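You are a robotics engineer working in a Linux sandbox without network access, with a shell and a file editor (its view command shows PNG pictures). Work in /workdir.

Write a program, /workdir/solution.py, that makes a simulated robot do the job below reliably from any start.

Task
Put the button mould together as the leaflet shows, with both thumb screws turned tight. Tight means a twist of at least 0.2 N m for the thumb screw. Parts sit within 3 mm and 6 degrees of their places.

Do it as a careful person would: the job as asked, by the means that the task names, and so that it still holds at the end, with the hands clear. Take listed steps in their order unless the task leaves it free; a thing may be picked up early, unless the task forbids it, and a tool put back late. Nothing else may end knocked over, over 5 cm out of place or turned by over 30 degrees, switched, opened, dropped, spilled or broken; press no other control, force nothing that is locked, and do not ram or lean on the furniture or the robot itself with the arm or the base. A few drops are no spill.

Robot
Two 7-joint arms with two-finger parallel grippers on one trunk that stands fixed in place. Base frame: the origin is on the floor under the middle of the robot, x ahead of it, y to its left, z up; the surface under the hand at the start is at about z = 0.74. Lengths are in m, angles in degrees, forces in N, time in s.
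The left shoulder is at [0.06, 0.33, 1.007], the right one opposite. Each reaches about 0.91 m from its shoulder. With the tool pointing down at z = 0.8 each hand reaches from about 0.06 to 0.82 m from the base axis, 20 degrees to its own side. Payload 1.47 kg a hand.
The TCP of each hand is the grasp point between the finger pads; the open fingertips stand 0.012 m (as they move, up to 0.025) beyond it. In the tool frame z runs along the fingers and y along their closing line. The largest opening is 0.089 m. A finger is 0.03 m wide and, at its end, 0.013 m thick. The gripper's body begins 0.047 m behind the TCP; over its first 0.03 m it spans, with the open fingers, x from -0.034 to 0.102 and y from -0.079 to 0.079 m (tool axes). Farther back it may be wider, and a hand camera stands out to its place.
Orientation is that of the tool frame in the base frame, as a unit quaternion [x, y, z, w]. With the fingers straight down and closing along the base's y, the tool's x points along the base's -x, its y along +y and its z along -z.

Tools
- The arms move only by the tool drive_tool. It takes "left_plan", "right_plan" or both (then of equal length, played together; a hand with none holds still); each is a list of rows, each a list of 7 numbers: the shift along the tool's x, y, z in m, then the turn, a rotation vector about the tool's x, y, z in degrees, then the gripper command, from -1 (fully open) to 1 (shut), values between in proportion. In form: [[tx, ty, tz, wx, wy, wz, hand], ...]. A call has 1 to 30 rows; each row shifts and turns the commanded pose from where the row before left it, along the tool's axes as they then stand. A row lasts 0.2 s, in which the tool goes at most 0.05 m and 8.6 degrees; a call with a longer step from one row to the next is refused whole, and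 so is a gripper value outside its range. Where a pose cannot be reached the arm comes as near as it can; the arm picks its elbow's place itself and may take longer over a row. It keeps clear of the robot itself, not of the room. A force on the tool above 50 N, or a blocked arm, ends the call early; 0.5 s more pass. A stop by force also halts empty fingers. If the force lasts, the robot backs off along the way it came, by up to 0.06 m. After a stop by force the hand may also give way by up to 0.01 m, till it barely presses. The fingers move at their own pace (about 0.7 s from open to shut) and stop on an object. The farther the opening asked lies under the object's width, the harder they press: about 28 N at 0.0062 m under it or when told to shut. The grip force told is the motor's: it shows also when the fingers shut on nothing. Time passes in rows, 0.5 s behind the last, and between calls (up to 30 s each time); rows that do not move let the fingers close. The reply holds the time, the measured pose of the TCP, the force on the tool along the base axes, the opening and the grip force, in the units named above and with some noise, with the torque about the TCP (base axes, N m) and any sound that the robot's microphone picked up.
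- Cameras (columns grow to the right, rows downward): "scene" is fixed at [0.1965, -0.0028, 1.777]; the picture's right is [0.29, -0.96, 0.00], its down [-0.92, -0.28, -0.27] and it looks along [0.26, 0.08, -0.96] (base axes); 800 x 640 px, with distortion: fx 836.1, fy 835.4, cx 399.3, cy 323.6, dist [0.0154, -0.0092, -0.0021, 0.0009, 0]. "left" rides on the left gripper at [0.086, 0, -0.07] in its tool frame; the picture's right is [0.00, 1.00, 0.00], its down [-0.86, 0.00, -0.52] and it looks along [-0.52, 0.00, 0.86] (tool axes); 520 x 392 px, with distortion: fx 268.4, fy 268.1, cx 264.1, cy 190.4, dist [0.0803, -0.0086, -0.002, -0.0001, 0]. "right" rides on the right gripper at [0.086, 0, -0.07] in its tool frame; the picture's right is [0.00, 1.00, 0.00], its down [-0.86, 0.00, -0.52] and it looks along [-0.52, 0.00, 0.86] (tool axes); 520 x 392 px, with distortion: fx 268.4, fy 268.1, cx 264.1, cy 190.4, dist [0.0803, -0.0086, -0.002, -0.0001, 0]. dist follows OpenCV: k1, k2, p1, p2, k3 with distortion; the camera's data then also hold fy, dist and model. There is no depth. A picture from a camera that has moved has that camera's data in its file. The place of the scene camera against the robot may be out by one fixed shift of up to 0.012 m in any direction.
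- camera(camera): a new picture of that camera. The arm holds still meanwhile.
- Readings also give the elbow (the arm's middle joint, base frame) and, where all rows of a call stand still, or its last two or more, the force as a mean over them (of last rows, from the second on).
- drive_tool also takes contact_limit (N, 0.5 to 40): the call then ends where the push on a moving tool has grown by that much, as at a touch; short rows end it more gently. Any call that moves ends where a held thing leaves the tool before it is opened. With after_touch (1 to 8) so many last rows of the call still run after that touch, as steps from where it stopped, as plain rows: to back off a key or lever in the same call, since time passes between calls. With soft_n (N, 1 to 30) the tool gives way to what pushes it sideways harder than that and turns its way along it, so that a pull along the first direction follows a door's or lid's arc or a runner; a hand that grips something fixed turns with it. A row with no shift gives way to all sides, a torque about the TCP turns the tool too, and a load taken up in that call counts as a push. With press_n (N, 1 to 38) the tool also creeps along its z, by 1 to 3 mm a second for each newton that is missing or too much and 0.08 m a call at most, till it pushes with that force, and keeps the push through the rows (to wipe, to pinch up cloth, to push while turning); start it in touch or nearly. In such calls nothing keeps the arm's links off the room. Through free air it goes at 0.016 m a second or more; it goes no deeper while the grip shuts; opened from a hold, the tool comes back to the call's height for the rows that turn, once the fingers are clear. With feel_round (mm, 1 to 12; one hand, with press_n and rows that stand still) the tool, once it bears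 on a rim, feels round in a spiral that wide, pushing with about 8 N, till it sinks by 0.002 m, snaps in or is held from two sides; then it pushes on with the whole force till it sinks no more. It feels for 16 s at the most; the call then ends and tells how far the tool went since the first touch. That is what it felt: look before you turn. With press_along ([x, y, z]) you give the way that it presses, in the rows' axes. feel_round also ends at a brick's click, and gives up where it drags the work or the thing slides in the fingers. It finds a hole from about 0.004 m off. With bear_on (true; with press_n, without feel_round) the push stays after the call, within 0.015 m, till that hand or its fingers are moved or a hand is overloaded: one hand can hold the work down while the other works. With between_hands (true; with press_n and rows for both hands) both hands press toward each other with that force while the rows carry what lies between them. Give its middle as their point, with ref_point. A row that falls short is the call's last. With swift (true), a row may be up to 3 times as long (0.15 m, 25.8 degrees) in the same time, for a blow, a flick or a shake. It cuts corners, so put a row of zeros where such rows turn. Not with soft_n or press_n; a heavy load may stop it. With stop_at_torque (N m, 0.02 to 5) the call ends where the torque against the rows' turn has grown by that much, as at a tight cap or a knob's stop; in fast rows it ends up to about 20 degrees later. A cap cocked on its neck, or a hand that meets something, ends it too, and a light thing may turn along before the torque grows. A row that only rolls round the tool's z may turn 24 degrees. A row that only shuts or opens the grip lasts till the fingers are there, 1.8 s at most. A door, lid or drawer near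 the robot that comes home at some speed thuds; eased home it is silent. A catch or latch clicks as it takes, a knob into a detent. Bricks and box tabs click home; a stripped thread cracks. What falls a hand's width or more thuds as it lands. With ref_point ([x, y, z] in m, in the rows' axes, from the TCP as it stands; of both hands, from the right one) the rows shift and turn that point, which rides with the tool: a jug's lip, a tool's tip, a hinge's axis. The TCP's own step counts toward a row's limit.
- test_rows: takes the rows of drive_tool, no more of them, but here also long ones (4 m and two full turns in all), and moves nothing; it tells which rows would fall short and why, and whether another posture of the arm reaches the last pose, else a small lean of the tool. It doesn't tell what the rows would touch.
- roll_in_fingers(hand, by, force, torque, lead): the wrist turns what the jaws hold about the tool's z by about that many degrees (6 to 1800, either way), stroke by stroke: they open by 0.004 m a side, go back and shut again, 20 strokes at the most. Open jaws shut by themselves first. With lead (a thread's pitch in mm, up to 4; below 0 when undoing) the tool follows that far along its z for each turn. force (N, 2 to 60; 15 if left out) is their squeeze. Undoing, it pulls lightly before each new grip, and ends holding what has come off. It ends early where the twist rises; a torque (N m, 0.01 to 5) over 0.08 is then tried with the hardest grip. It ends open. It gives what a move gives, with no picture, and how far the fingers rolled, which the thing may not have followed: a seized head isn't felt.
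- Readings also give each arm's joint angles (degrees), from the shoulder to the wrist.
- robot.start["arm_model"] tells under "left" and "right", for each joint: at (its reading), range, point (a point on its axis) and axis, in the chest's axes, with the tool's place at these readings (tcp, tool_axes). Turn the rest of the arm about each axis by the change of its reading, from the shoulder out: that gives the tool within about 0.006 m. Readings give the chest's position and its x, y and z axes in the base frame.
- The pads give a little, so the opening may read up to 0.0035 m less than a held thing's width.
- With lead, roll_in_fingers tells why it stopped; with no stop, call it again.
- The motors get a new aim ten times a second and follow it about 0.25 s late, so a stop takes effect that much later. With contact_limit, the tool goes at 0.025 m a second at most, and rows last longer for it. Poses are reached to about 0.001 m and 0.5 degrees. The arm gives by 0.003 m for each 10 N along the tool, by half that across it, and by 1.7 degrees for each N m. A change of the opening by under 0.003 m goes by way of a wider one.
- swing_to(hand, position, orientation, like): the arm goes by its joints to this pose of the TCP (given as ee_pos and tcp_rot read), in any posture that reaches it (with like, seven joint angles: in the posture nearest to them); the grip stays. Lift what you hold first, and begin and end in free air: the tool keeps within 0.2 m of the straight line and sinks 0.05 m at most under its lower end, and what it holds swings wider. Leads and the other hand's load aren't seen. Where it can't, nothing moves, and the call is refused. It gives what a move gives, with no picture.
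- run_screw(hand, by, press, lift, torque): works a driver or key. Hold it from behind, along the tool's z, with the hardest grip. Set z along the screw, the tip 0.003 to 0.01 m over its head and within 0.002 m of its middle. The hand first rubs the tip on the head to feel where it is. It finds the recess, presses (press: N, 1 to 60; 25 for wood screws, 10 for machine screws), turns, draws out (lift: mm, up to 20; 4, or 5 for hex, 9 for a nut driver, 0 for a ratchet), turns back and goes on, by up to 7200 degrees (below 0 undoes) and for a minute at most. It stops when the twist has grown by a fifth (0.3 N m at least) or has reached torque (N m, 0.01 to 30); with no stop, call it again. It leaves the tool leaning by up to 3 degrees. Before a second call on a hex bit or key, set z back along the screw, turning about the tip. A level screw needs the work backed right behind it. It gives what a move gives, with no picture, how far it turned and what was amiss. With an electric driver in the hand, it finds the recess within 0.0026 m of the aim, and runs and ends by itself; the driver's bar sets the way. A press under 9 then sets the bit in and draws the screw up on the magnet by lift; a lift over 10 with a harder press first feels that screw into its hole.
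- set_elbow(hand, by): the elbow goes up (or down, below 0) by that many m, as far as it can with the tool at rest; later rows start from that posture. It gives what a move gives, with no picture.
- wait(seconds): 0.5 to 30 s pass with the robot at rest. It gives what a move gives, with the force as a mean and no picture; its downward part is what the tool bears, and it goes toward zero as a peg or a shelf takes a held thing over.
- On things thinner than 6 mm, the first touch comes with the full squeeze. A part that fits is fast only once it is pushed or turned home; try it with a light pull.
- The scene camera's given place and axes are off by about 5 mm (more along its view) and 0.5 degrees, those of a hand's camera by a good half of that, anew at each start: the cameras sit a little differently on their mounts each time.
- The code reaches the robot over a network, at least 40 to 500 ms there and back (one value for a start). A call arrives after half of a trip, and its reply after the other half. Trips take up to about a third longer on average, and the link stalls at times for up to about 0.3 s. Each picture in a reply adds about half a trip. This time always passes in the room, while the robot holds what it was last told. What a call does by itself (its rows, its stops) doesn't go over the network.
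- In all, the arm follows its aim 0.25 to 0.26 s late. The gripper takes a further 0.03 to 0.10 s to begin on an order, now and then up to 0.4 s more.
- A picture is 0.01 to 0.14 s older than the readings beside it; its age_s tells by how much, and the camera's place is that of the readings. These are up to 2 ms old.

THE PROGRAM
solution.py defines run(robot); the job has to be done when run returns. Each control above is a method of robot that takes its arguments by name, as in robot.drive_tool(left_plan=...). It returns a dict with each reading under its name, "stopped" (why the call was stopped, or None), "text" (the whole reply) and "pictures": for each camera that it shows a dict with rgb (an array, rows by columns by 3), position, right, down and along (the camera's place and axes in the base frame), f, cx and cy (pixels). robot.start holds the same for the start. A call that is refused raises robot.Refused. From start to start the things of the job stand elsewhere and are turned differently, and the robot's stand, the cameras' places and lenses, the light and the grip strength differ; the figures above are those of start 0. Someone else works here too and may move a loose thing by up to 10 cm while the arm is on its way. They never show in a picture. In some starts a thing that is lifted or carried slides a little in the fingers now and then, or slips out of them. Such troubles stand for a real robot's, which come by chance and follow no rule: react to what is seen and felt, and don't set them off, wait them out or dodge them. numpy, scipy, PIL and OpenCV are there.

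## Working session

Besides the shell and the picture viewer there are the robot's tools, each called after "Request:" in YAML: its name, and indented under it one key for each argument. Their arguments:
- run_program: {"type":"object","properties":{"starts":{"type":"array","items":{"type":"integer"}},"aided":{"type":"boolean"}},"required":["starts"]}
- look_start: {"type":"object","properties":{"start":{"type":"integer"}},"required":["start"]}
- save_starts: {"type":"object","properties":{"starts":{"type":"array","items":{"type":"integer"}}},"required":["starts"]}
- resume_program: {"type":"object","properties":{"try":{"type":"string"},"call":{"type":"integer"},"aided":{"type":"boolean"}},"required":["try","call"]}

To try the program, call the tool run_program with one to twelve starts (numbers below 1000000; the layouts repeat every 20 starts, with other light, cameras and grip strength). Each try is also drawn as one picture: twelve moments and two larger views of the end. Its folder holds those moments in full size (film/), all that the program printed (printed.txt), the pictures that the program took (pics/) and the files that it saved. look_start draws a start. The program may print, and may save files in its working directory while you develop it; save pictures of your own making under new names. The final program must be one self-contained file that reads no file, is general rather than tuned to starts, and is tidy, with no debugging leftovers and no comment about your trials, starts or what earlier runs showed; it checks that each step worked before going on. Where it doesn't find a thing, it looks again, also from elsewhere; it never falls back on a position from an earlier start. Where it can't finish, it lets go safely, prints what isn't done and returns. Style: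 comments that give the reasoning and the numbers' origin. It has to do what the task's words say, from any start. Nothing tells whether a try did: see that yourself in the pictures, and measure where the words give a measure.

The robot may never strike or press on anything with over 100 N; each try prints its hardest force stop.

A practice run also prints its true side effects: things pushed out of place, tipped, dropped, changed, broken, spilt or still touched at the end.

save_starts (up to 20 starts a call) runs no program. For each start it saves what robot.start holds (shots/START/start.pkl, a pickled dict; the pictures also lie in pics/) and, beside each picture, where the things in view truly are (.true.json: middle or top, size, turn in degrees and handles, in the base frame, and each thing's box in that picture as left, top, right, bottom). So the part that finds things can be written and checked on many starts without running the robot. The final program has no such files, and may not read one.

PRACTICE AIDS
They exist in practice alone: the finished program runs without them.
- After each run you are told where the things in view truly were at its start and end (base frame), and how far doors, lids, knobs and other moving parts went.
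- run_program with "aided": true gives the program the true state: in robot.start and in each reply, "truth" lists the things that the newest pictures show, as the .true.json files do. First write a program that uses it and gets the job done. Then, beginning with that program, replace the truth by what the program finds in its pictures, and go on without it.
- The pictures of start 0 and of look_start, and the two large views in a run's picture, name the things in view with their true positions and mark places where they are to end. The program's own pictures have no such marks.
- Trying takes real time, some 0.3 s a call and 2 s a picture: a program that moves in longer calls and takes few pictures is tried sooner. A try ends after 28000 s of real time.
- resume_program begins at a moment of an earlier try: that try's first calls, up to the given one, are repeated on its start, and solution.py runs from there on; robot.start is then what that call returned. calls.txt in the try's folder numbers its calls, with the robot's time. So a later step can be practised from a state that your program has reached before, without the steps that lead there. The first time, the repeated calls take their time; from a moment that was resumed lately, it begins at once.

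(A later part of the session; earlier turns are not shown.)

View /workdir/tmp/sc0.png

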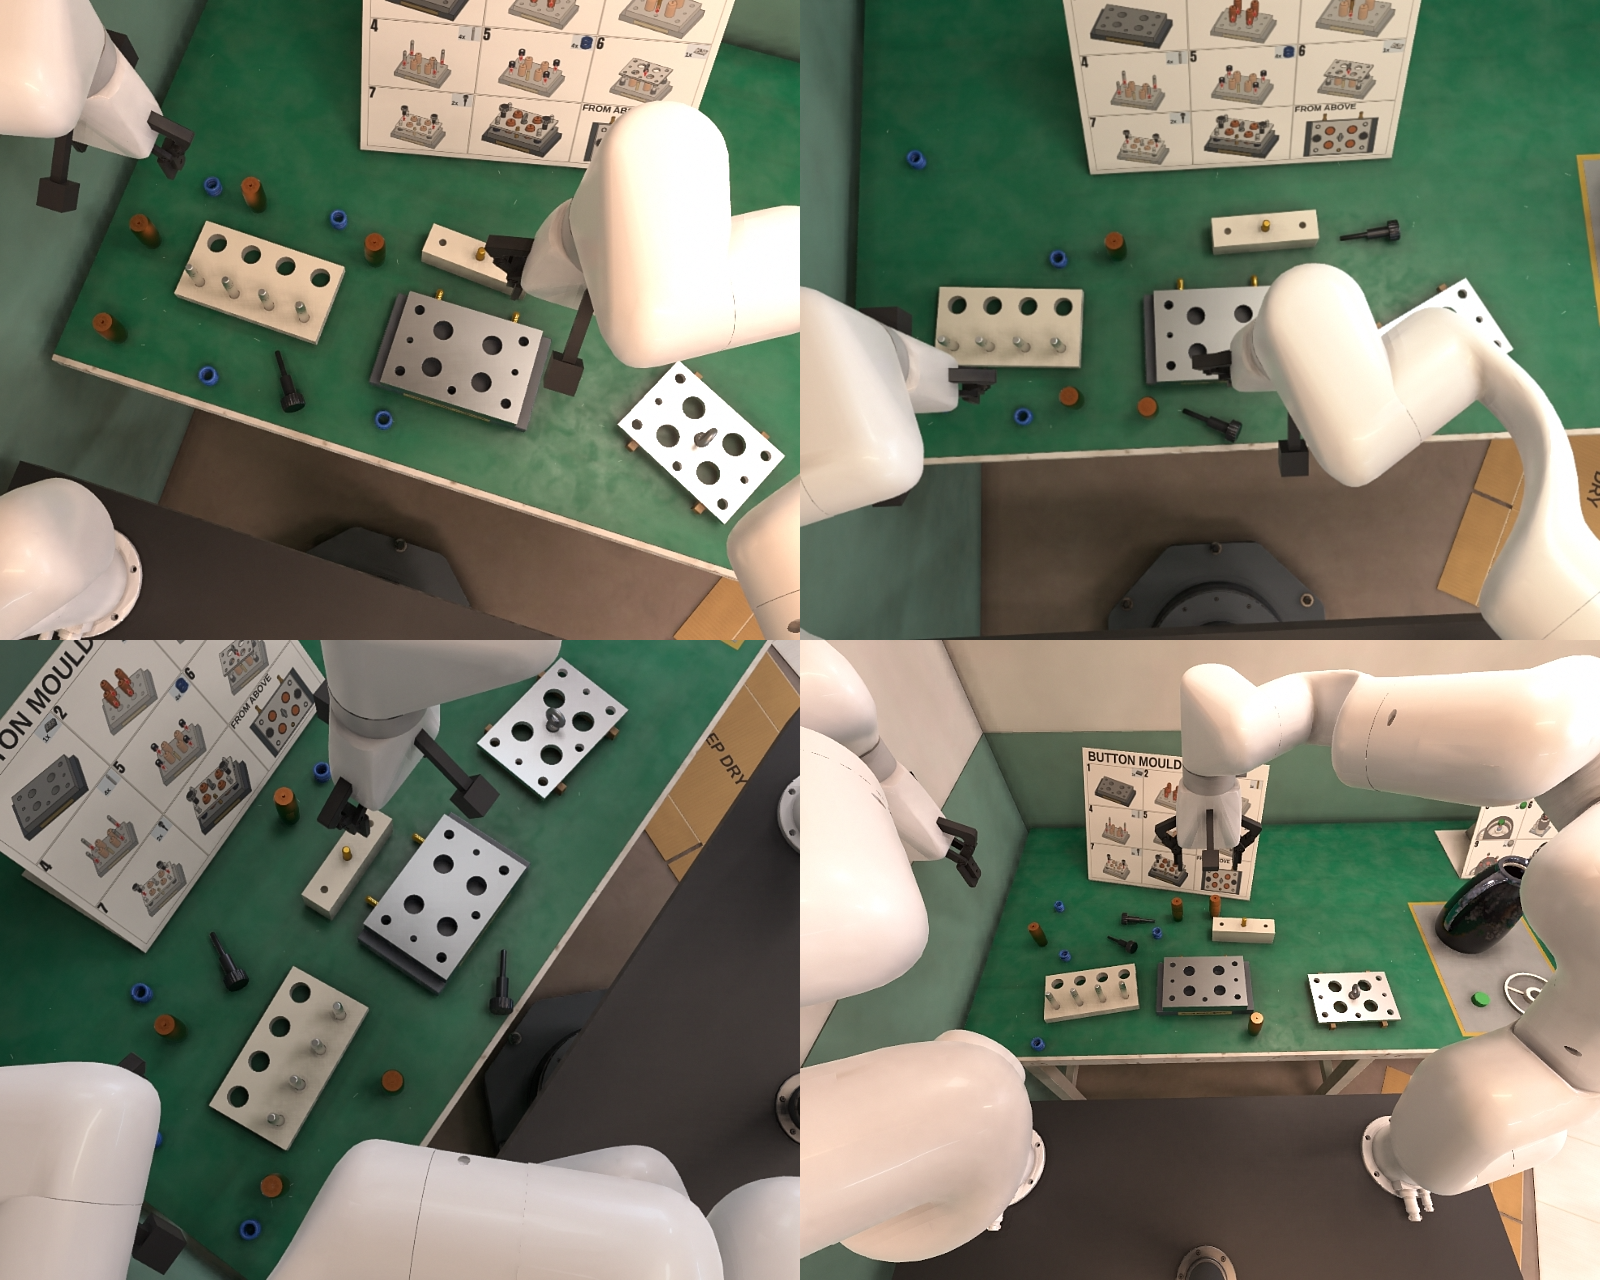

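View /workdir/tmp/sc1.png

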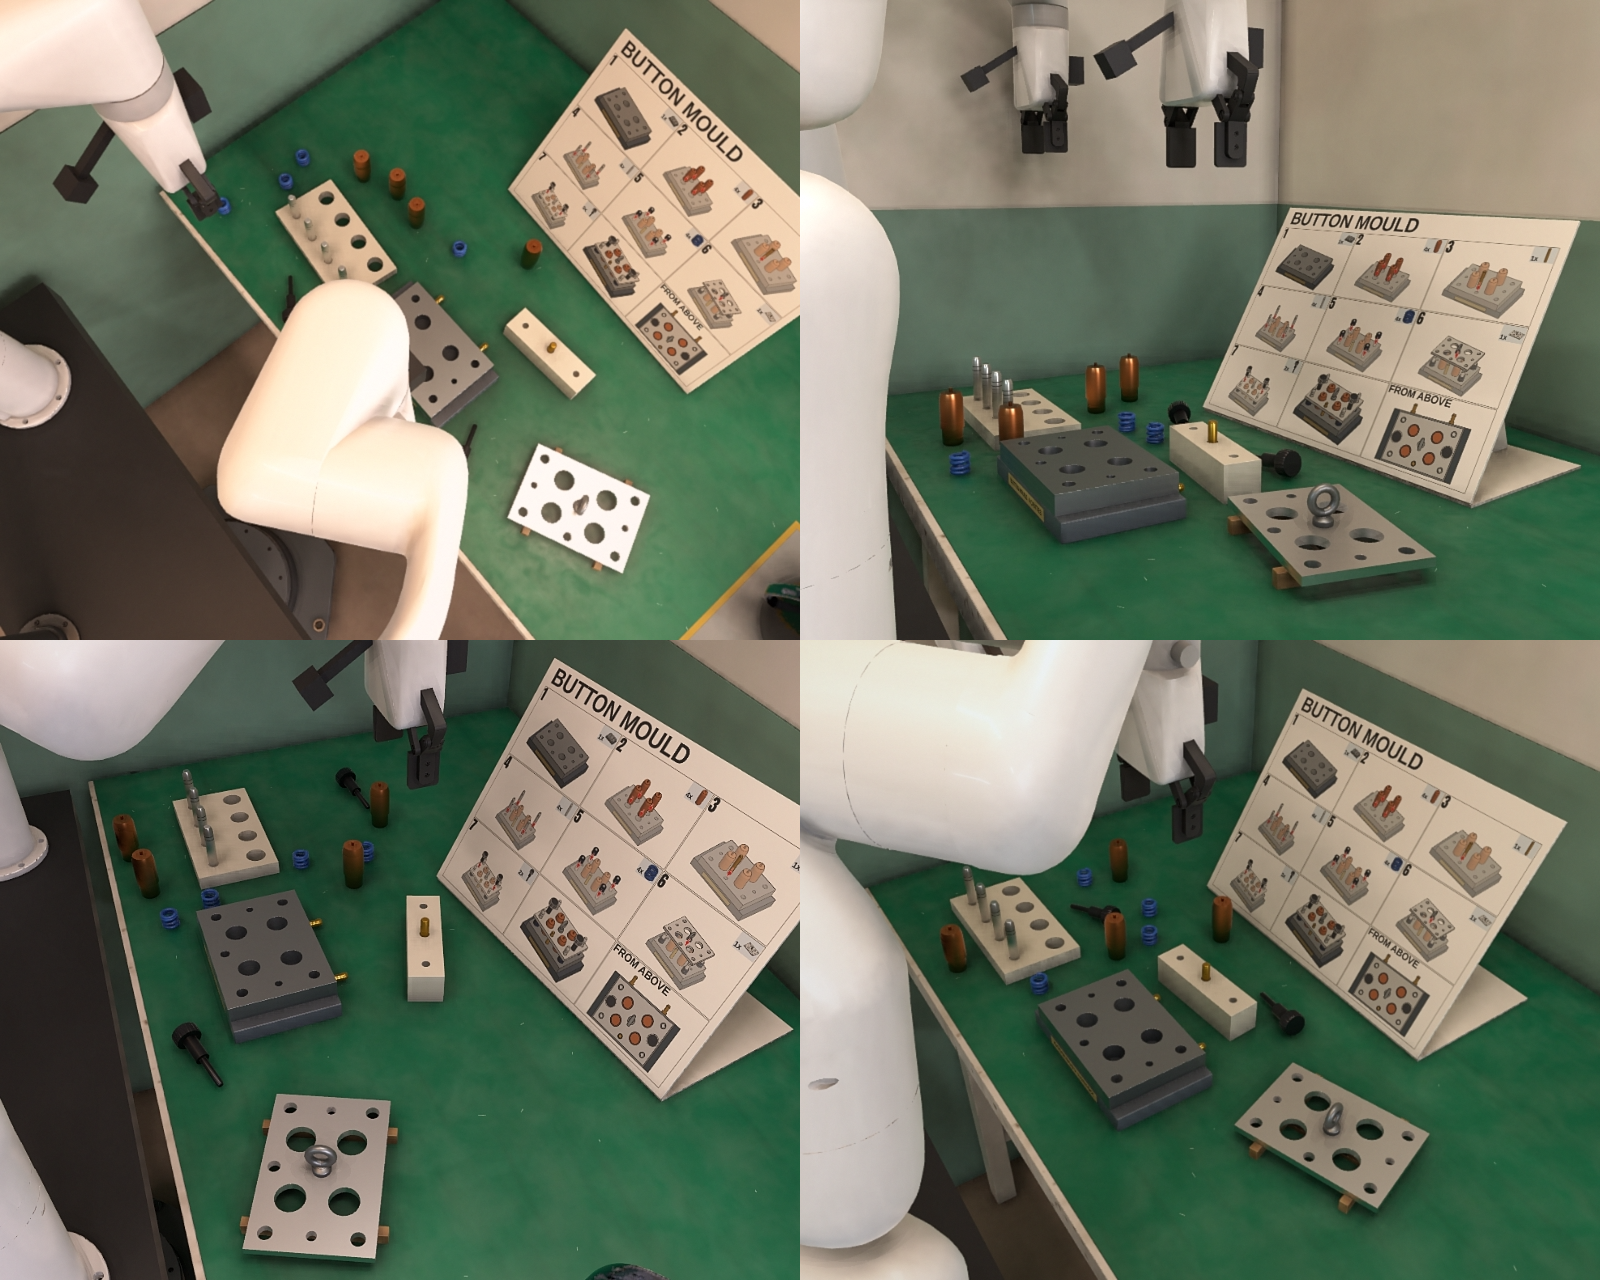

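View /workdir/tmp/sc2.png

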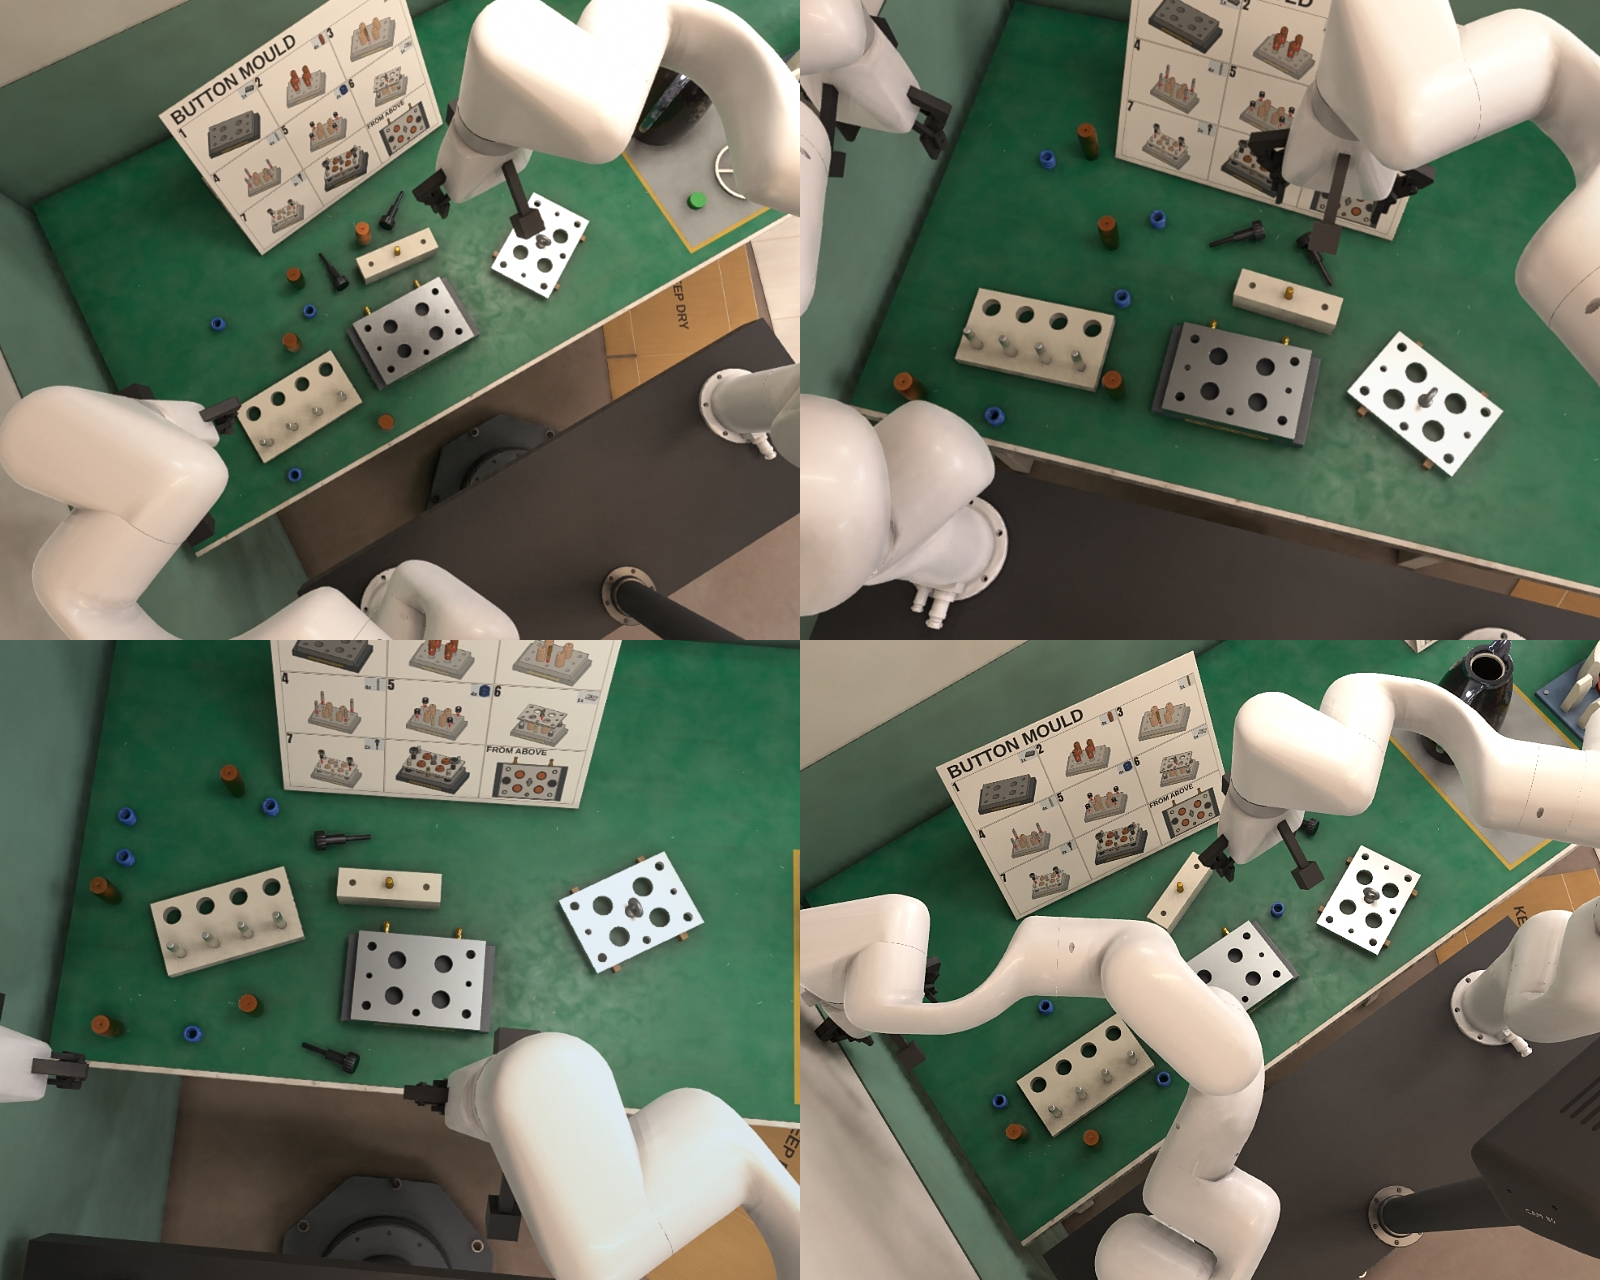

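View /workdir/tmp/sc3.png

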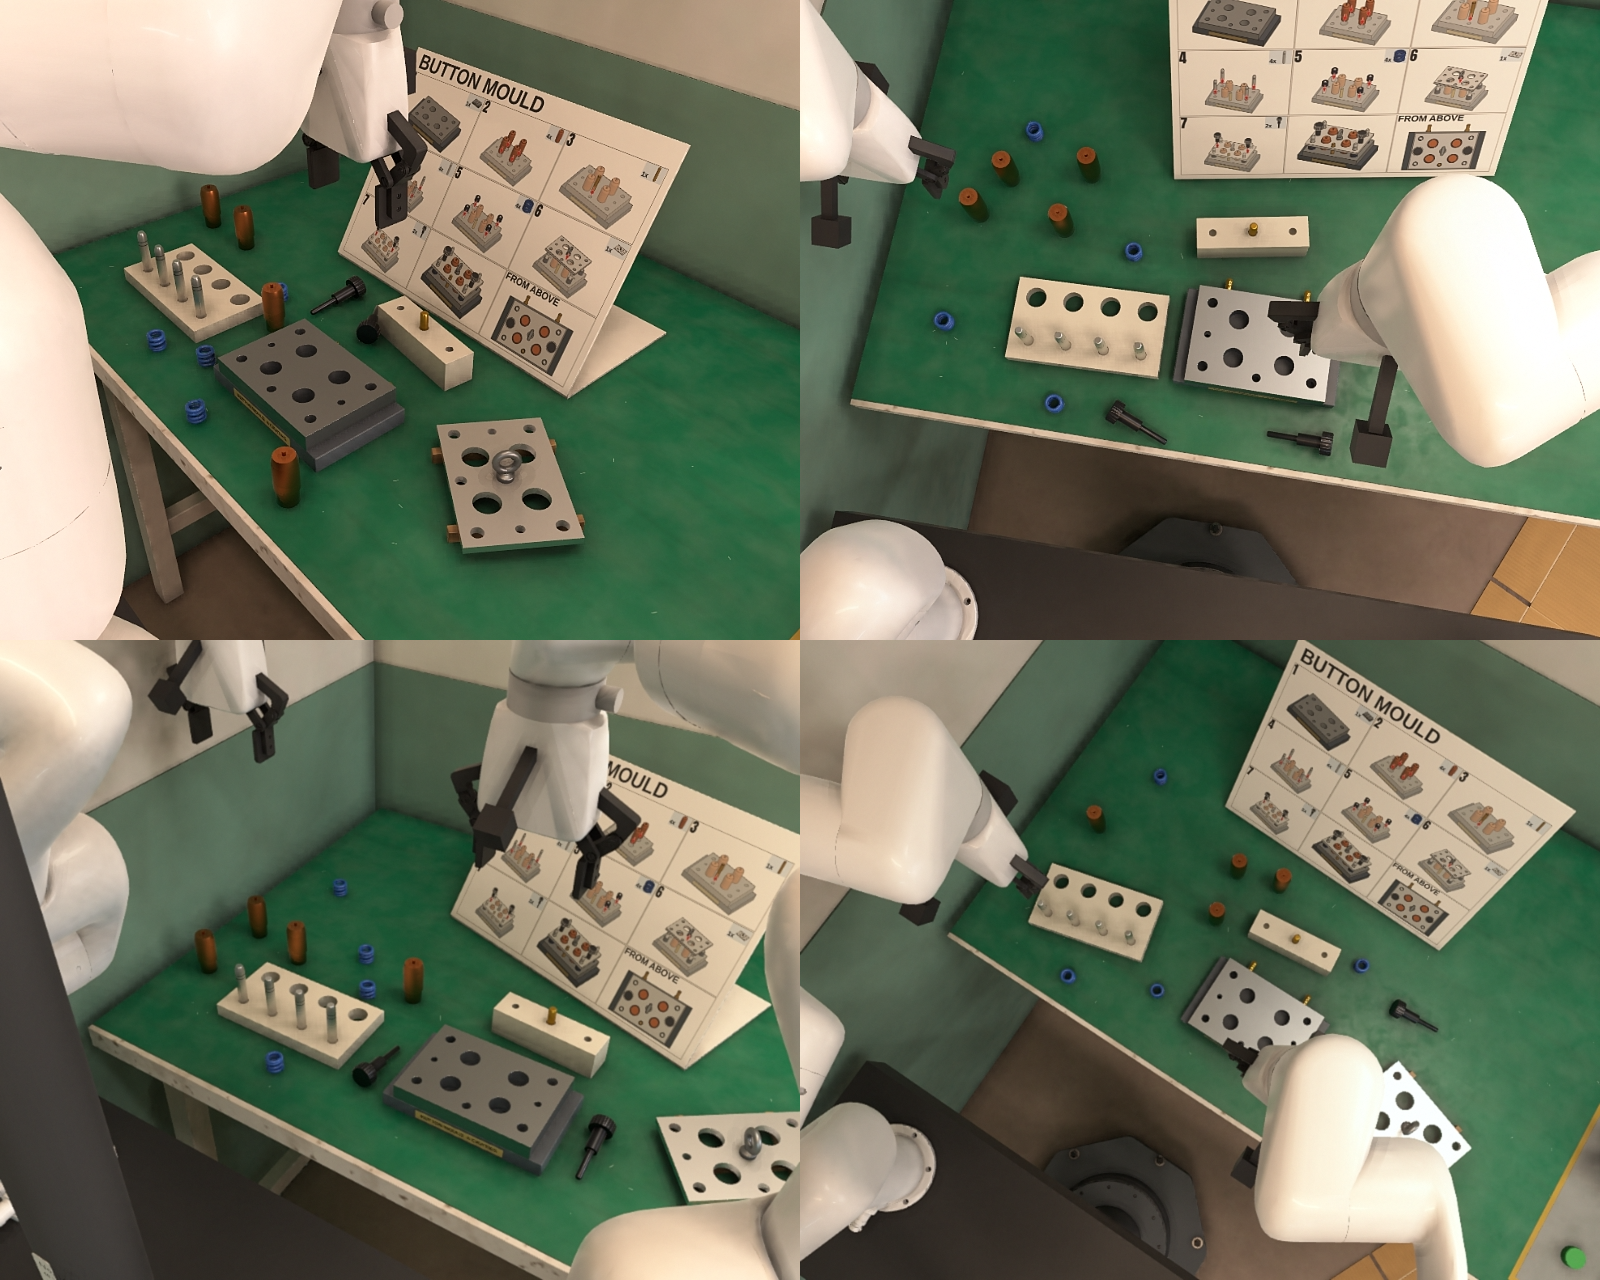

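View /workdir/tmp/sc4.png

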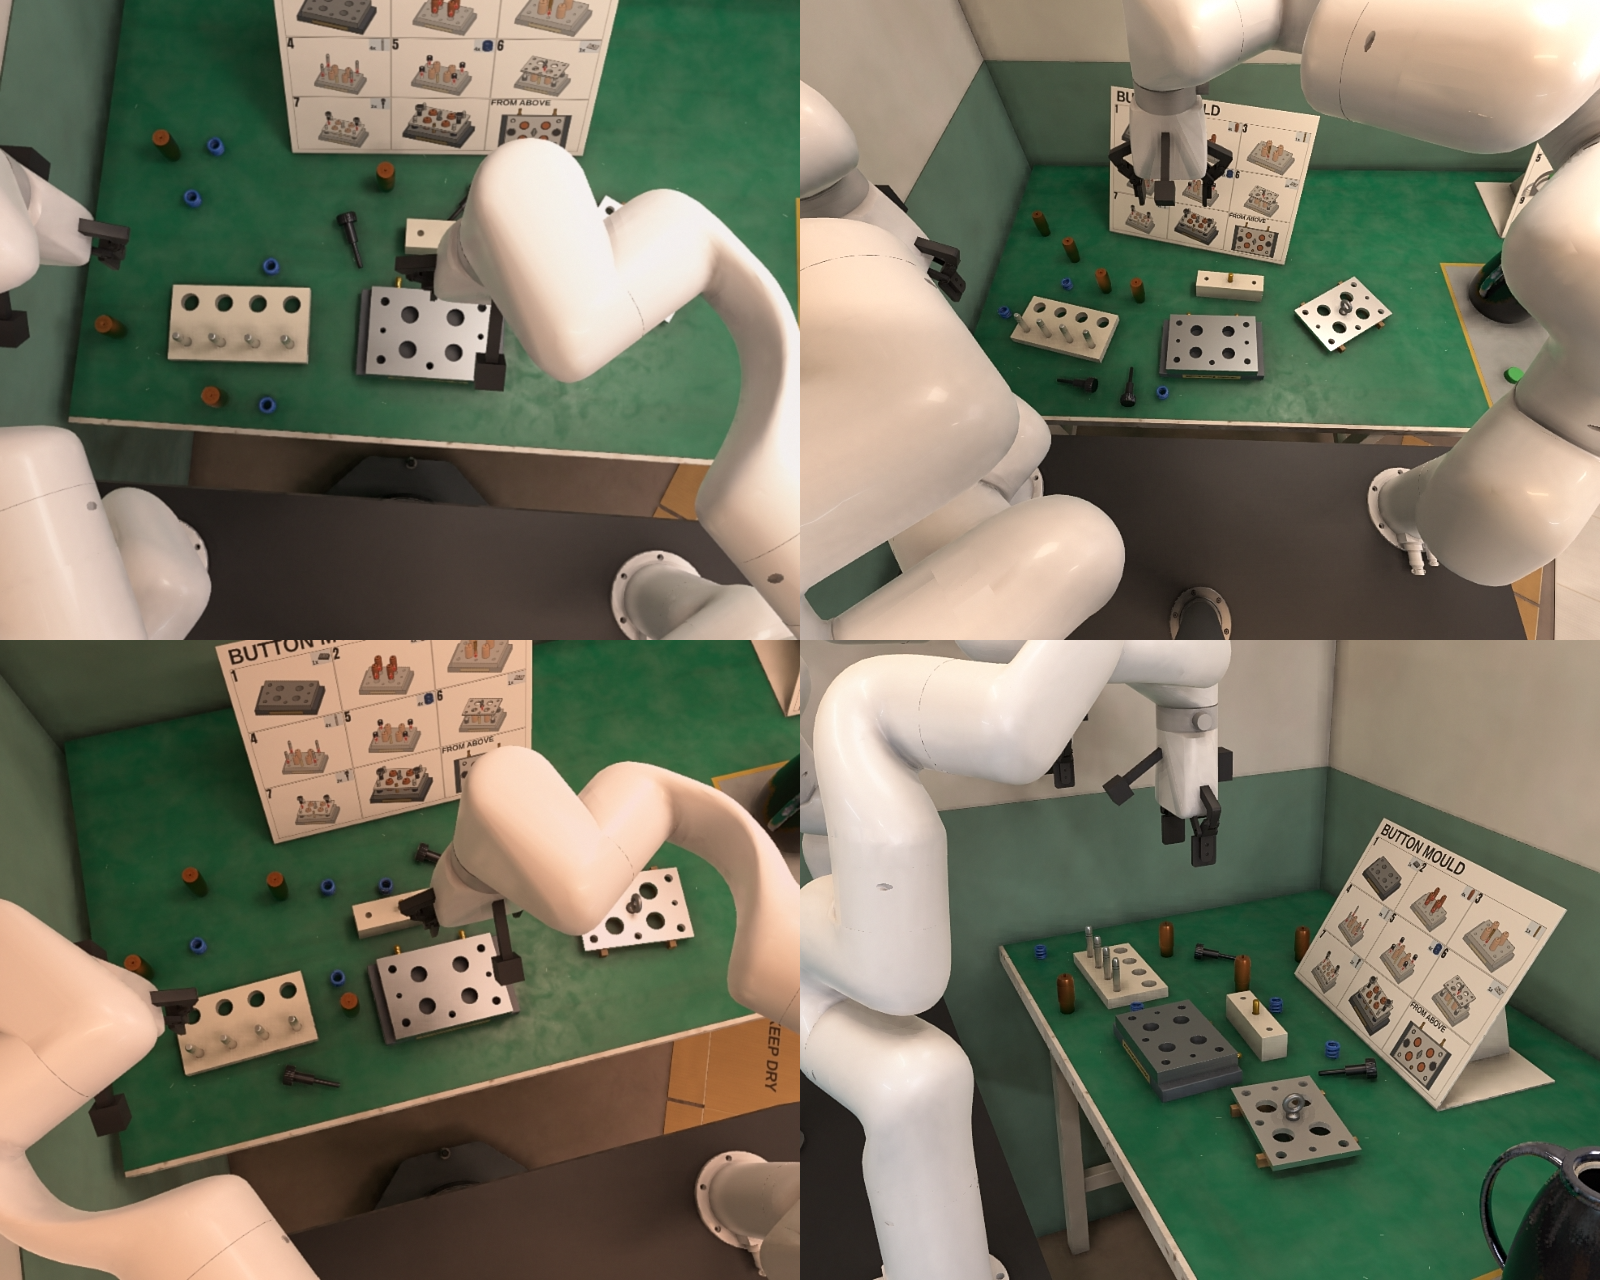

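```bash
cd /workdir; python3 -c "
import cv2, numpy as np
im=cv2.imread('shots/5/pics/000_scene.png')
src=np.float32([[490,208],[779,221],[674,507],[403,410]])
M=cv2.getPerspectiveTransform(src,np.float32([[0,0],[1400,0],[1400,1100],[0,1100]]))
cv2.imwrite('tmp/leaf.png',cv2.warpPerspective(im,M,(1400,1100),flags=cv2.INTER_CUBIC))
cv2.imwrite('tmp/z5.png',cv2.resize(im[330:620,100:660],None,fx=3,fy=3,interpolation=cv2.INTER_CUBIC))
"
python3 - <<'E'
import json,pickle
for i in range(20):
    th={}
    for c in ['scene','left','right']:
        for t in json.load(open(f'/workdir/shots/{i}/pics/000_{c}.true.json'))['things']:
            th[(t['name'],tuple(t['centre']))]=t
    d=pickle.load(open(f'/workdir/shots/{i}/start.pkl','rb'))
    print('---',i,d['left_ee_pos'],d['right_ee_pos'],d['chest position'],d['pictures']['scene']['position'],d['pictures']['left']['f'],d['pictures']['right']['f'],d['pictures']['left']['rgb'].shape)
    for n in sorted(set(k[0] for k in th)):
        print('  ',n,[(*[round(v*1000) for v in t['centre']],)+((t['yaw'],) if n[0] in 'st' else ()) for k,t in th.items() if k[0]==n])
E
```

```text
--- 0 [0.4877, 0.3693, 1.0045] [0.4546, -0.0865, 1.0496] [-0.0001, 0.0001, 1.0071] [ 0.1965 -0.0028  1.777 ] 268.4 268.4 (392, 520, 3)
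   brass locating pin [(569, 5, 771)]
   copper core [(345, 411, 773), (476, 418, 773), (565, 304, 773), (540, 133, 773)]
   die spring [(567, 367, 751), (341, 59, 751), (573, 195, 751), (328, 281, 751)]
   guide pillar [(437, 333, 778), (436, 286, 778), (434, 239, 778), (433, 192, 778)]
   stripper plate [(432, -311, 777, -118.0)]
   thumb screw [(353, 189, 750, -53.0), (605, -181, 750, 10.0)]
--- 1 [0.4495, 0.2883, 1.0463] [0.4594, -0.0567, 1.0109] [-0.0001, -0.0001, 1.0069] [0.3482 0.0274 1.8393] 268.4 268.4 (392, 520, 3)
   brass locating pin [(679, -76, 771)]
   copper core [(464, 185, 773), (446, 87, 773), (664, 123, 773), (600, -154, 773)]
   die spring [(466, 357, 751), (656, 204, 751), (445, 252, 751), (807, 398, 751)]
   guide pillar [(541, 341, 778), (538, 294, 778), (535, 248, 778), (533, 201, 778)]
   stripper plate [(515, -295, 777, -62.0)]
   thumb screw [(674, -220, 750, 4.0), (428, 8, 750, -26.0)]
--- 2 [0.4406, 0.4586, 1.0915] [0.4597, 0.0539, 1.0287] [-0.0002, 0.0001, 1.0069] [0.2351 0.3235 1.7585] 268.4 268.4 (392, 520, 3)
   brass locating pin [(515, 68, 771)]
   copper core [(559, 355, 773), (617, 55, 773), (312, 258, 773), (353, 426, 773)]
   die spring [(505, 471, 751), (622, 343, 751), (350, 483, 751), (616, -13, 751)]
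   guide pillar [(395, 368, 778), (400, 321, 778), (405, 274, 778), (410, 228, 778)]
   stripper plate [(408, -229, 777, -97.0)]
   thumb screw [(567, 252, 750, -115.0), (277, 81, 750, -150.0)]
--- 3 [0.3878, 0.3671, 1.0858] [0.5043, -0.0172, 0.9995] [-0.0002, -0.0, 1.0071] [-0.0234 -0.0017  1.4803] 268.4 268.4 (392, 520, 3)
   brass locating pin [(535, -103, 771)]
   copper core [(523, 363, 773), (591, 48, 773), (292, -107, 773), (598, -41, 773)]
   die spring [(479, 301, 751), (625, 339, 751), (538, 96, 751), (269, 318, 751)]
   guide pillar [(346, 293, 778), (353, 247, 778), (360, 201, 778), (367, 154, 778)]
   stripper plate [(357, -316, 777, -89.0)]
   thumb screw [(581, 143, 750, 180.0), (514, 179, 750, -33.0)]
--- 4 [0.3957, 0.2402, 1.0871] [0.3771, -0.1057, 1.0939] [0.0, -0.0001, 1.0071] [ 0.3174 -0.222   1.758 ] 268.4 268.4 (392, 520, 3)
   brass locating pin [(678, -130, 771)]
   copper core [(686, 225, 773), (676, 166, 773), (664, 287, 773), (763, 0, 773)]
   die spring [(695, 84, 751), (559, 356, 751), (607, 374, 751), (455, 386, 751)]
   guide pillar [(533, 292, 778), (528, 245, 778), (524, 198, 778), (519, 152, 778)]
   stripper plate [(557, -315, 777, -66.0)]
   thumb screw [(442, 189, 750, -32.0), (494, -157, 750, -63.0)]
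--- 5 [0.445, 0.4514, 1.0906] [0.4623, 0.022, 1.0692] [-0.0001, -0.0001, 1.0074] [ 0.0648 -0.7027  1.0519] 268.4 268.4 (392, 520, 3)
   brass locating pin [(473, 21, 771)]
   copper core [(306, 173, 773), (460, 313, 773), (262, 264, 773), (522, 345, 773)]
   die spring [(462, 217, 751), (368, 170, 751), (472, 158, 751), (246, 160, 751)]
   guide pillar [(322, 380, 778), (322, 333, 778), (322, 286, 778), (322, 239, 778)]
   stripper plate [(471, -169, 777, -101.0)]
   thumb screw [(521, 181, 750, 161.0), (539, 21, 750, 10.0)]
--- 6 [0.406, 0.357, 1.0981] [0.5091, -0.0083, 0.9909] [0.0001, -0.0, 1.0071] [ 0.2212 -0.7242  1.429 ] 268.4 268.4 (392, 520, 3)
   brass locating pin [(518, -55, 771)]
   copper core [(237, 178, 773), (487, 108, 773), (565, 226, 773), (225, 264, 773)]
   die spring [(433, 169, 751), (519, 155, 751), (250, 108, 751), (304, 126, 751)]
   guide pillar [(322, 330, 778), (322, 283, 778), (322, 236, 778), (322, 189, 778)]
   stripper plate [(318, -304, 777, -115.0)]
   thumb screw [(555, 304, 750, -171.0), (243, -124, 750, -164.0)]
--- 7 [0.4096, 0.3427, 1.0407] [0.4627, 0.0111, 1.0275] [0.0, 0.0001, 1.0071] [ 0.0796 -0.6305  1.4488] 268.4 268.4 (392, 520, 3)
   brass locating pin [(520, 9, 771)]
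   copper core [(290, 236, 773), (566, 304, 773), (474, 149, 773), (610, 105, 773)]
   die spring [(517, 321, 751), (360, 140, 751), (525, 151, 751), (557, 206, 751)]
   guide pillar [(354, 337, 778), (353, 290, 778), (353, 243, 778), (352, 196, 778)]
   stripper plate [(507, -241, 777, -71.0)]
   thumb screw [(488, 241, 750, 23.0), (581, -57, 750, -7.0)]
--- 8 [0.4047, 0.4188, 1.0762] [0.5103, -0.0251, 1.0874] [0.0001, -0.0, 1.007] [0.2779 0.2125 1.7821] 268.4 268.4 (392, 520, 3)
   brass locating pin [(573, 47, 771)]
   copper core [(522, 279, 773), (634, 81, 773), (327, 206, 773), (619, 222, 773)]
   die spring [(620, 379, 751), (415, 510, 751), (327, 379, 751), (562, 229, 751)]
   guide pillar [(394, 390, 778), (396, 343, 778), (399, 296, 778), (401, 249, 778)]
   stripper plate [(467, -186, 777, -59.0)]
   thumb screw [(611, 160, 750, -85.0), (658, 6, 750, -143.0)]
--- 9 [0.4487, 0.4575, 1.021] [0.4625, -0.0147, 1.055] [0.0001, -0.0001, 1.007] [0.0454 0.0169 1.7536] 268.4 268.4 (392, 520, 3)
   brass locating pin [(468, 0, 771)]
   copper core [(232, 445, 773), (506, 259, 773), (642, 329, 773), (295, 191, 773)]
   die spring [(424, 219, 751), (553, 203, 751), (226, 335, 751), (612, 386, 751)]
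   guide pillar [(311, 385, 778), (312, 338, 778), (313, 291, 778), (314, 244, 778)]
   stripper plate [(372, -199, 777, -118.0)]
   thumb screw [(553, 89, 750, 28.0), (544, -30, 750, 131.0)]
--- 10 [0.3758, 0.3427, 1.0982] [0.3815, -0.0872, 1.0806] [0.0, -0.0001, 1.0069] [3.704e-01 1.700e-03 1.823e+00] 268.4 268.4 (392, 520, 3)
   brass locating pin [(667, 40, 771)]
   copper core [(799, 271, 773), (443, 392, 773), (626, 423, 773), (487, 207, 773)]
   die spring [(742, 419, 751), (774, 219, 751), (682, 413, 751), (445, 286, 751)]
   guide pillar [(552, 314, 778), (569, 270, 778), (586, 226, 778), (604, 183, 778)]
   stripper plate [(662, -292, 777, -60.0)]
   thumb screw [(737, 112, 750, -167.0), (433, 101, 750, -16.0)]
--- 11 [0.5037, 0.4184, 0.9998] [0.385, -0.0737, 1.0942] [-0.0001, 0.0, 1.007] [0.0375 0.2619 2.0957] 268.4 268.4 (392, 520, 3)
   brass locating pin [(510, -36, 771)]
   copper core [(326, 131, 773), (413, 131, 773), (329, 395, 773), (254, 307, 773)]
   die spring [(392, 393, 751), (272, 166, 751), (479, 253, 751), (395, -153, 751)]
   guide pillar [(322, 330, 778), (322, 283, 778), (322, 236, 778), (322, 189, 778)]
   stripper plate [(318, -286, 777, -66.0)]
   thumb screw [(557, 295, 750, -151.0), (510, -280, 750, -64.0)]
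--- 12 [0.4245, 0.4055, 1.0984] [0.4614, -0.0344, 1.0232] [0.0002, -0.0, 1.007] [ 0.0443 -0.5755  1.3815] 268.4 268.4 (392, 520, 3)
   brass locating pin [(596, 18, 771)]
   copper core [(490, 178, 773), (571, 374, 773), (568, 460, 773), (338, -72, 773)]
   die spring [(531, 228, 751), (329, 92, 751), (388, 172, 751), (358, 237, 751)]
   guide pillar [(422, 380, 778), (422, 333, 778), (422, 286, 778), (422, 239, 778)]
   stripper plate [(507, -202, 777, -124.0)]
   thumb screw [(586, 102, 750, -49.0), (581, 171, 750, 88.0)]
--- 13 [0.5048, 0.3915, 0.989] [0.3828, -0.0826, 1.0813] [0.0002, 0.0, 1.0069] [0.2094 0.0308 1.7814] 268.4 268.4 (392, 520, 3)
   brass locating pin [(578, 21, 771)]
   copper core [(557, 261, 773), (637, 241, 773), (615, 345, 773), (560, 374, 773)]
   die spring [(330, 228, 751), (538, 167, 751), (682, 326, 751), (410, 385, 751)]
   guide pillar [(402, 274, 778), (403, 227, 778), (404, 180, 778), (405, 133, 778)]
   stripper plate [(544, -280, 777, -100.0)]
   thumb screw [(320, 122, 749, 156.0), (335, -74, 750, -2.0)]
--- 14 [0.4806, 0.3974, 1.0597] [0.3899, -0.0362, 1.0757] [0.0001, -0.0001, 1.0069] [-0.2421 -0.2736  1.4916] 268.4 268.4 (392, 520, 3)
   brass locating pin [(522, -34, 771)]
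   copper core [(494, 335, 773), (509, 155, 773), (413, 428, 773), (514, 420, 773)]
   die spring [(483, 211, 751), (667, 382, 751), (547, 255, 751), (309, 231, 751)]
   guide pillar [(372, 330, 778), (372, 283, 778), (372, 236, 778), (372, 189, 778)]
   stripper plate [(459, -290, 777, -55.0)]
   thumb screw [(387, -145, 750, 91.0), (378, 123, 750, -93.0)]
--- 15 [0.491, 0.3392, 1.0651] [0.4565, -0.0763, 1.0331] [-0.0, -0.0001, 1.0068] [0.3875 0.0046 1.8159] 268.4 268.4 (392, 520, 3)
   brass locating pin [(678, 5, 771)]
   copper core [(648, 131, 773), (676, 379, 773), (734, 144, 773), (751, 74, 773)]
   die spring [(803, 341, 751), (441, 276, 751), (498, 145, 751), (707, -104, 751)]
   guide pillar [(508, 359, 778), (519, 313, 778), (530, 268, 778), (541, 222, 778)]
   stripper plate [(528, -285, 777, -109.0)]
   thumb screw [(681, -218, 750, -175.0), (556, -150, 750, -105.0)]
--- 16 [0.3967, 0.3575, 1.0983] [0.3884, -0.0481, 1.0882] [0.0, -0.0, 1.007] [0.2237 0.0192 1.8369] 268.4 268.4 (392, 520, 3)
   brass locating pin [(530, -36, 771)]
   copper core [(370, 425, 773), (635, 379, 773), (286, 274, 773), (609, 67, 773)]
   die spring [(281, 207, 751), (474, 220, 751), (647, 316, 751), (567, 341, 751)]
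   guide pillar [(360, 324, 778), (361, 277, 778), (363, 230, 778), (365, 183, 778)]
   stripper plate [(518, -290, 777, -119.0)]
   thumb screw [(520, 108, 750, 110.0), (582, -45, 750, -107.0)]
--- 17 [0.269, 0.3766, 1.0408] [0.4594, 0.0571, 1.0341] [-0.0, -0.0001, 1.0069] [-0.026   0.0026  1.4777] 268.4 268.4 (392, 520, 3)
   brass locating pin [(487, -45, 771)]
   copper core [(645, 393, 773), (567, 308, 773), (461, 147, 773), (484, 223, 773)]
   die spring [(255, 408, 751), (412, 424, 751), (489, 309, 751), (245, 81, 751)]
   guide pillar [(368, 364, 778), (357, 318, 778), (346, 272, 778), (336, 227, 778)]
   stripper plate [(427, -277, 777, -56.0)]
   thumb screw [(260, 247, 750, -9.0), (259, 144, 750, -88.0)]
--- 18 [0.4076, 0.3452, 1.057] [0.4615, -0.0326, 1.0099] [-0.0, -0.0, 1.0069] [0.2149 0.1118 1.7678] 268.4 268.4 (392, 520, 3)
   brass locating pin [(568, 21, 771)]
   copper core [(646, 191, 773), (682, 308, 773), (570, 408, 773), (445, 127, 773)]
   die spring [(636, 119, 751), (493, 136, 751), (618, 33, 751), (591, 325, 751)]
   guide pillar [(431, 349, 778), (432, 302, 778), (434, 255, 778), (435, 208, 778)]
   stripper plate [(491, -315, 777, -96.0)]
   thumb screw [(358, 203, 749, 153.0), (641, -62, 750, 148.0)]
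--- 19 [0.3975, 0.3749, 1.0751] [0.4627, -0.0143, 1.0607] [0.0001, 0.0, 1.007] [ 0.0403 -0.9853  1.4179] 268.4 268.4 (392, 520, 3)
   brass locating pin [(574, -7, 771)]
   copper core [(560, 312, 773), (770, 191, 773), (337, 186, 773), (621, 131, 773)]
   die spring [(350, 399, 751), (639, 48, 751), (433, 125, 751), (649, -103, 751)]
   guide pillar [(422, 330, 778), (422, 283, 778), (422, 236, 778), (422, 189, 778)]
   stripper plate [(507, -234, 777, -99.0)]
   thumb screw [(639, -158, 750, 62.0), (635, 258, 750, -120.0)]
```

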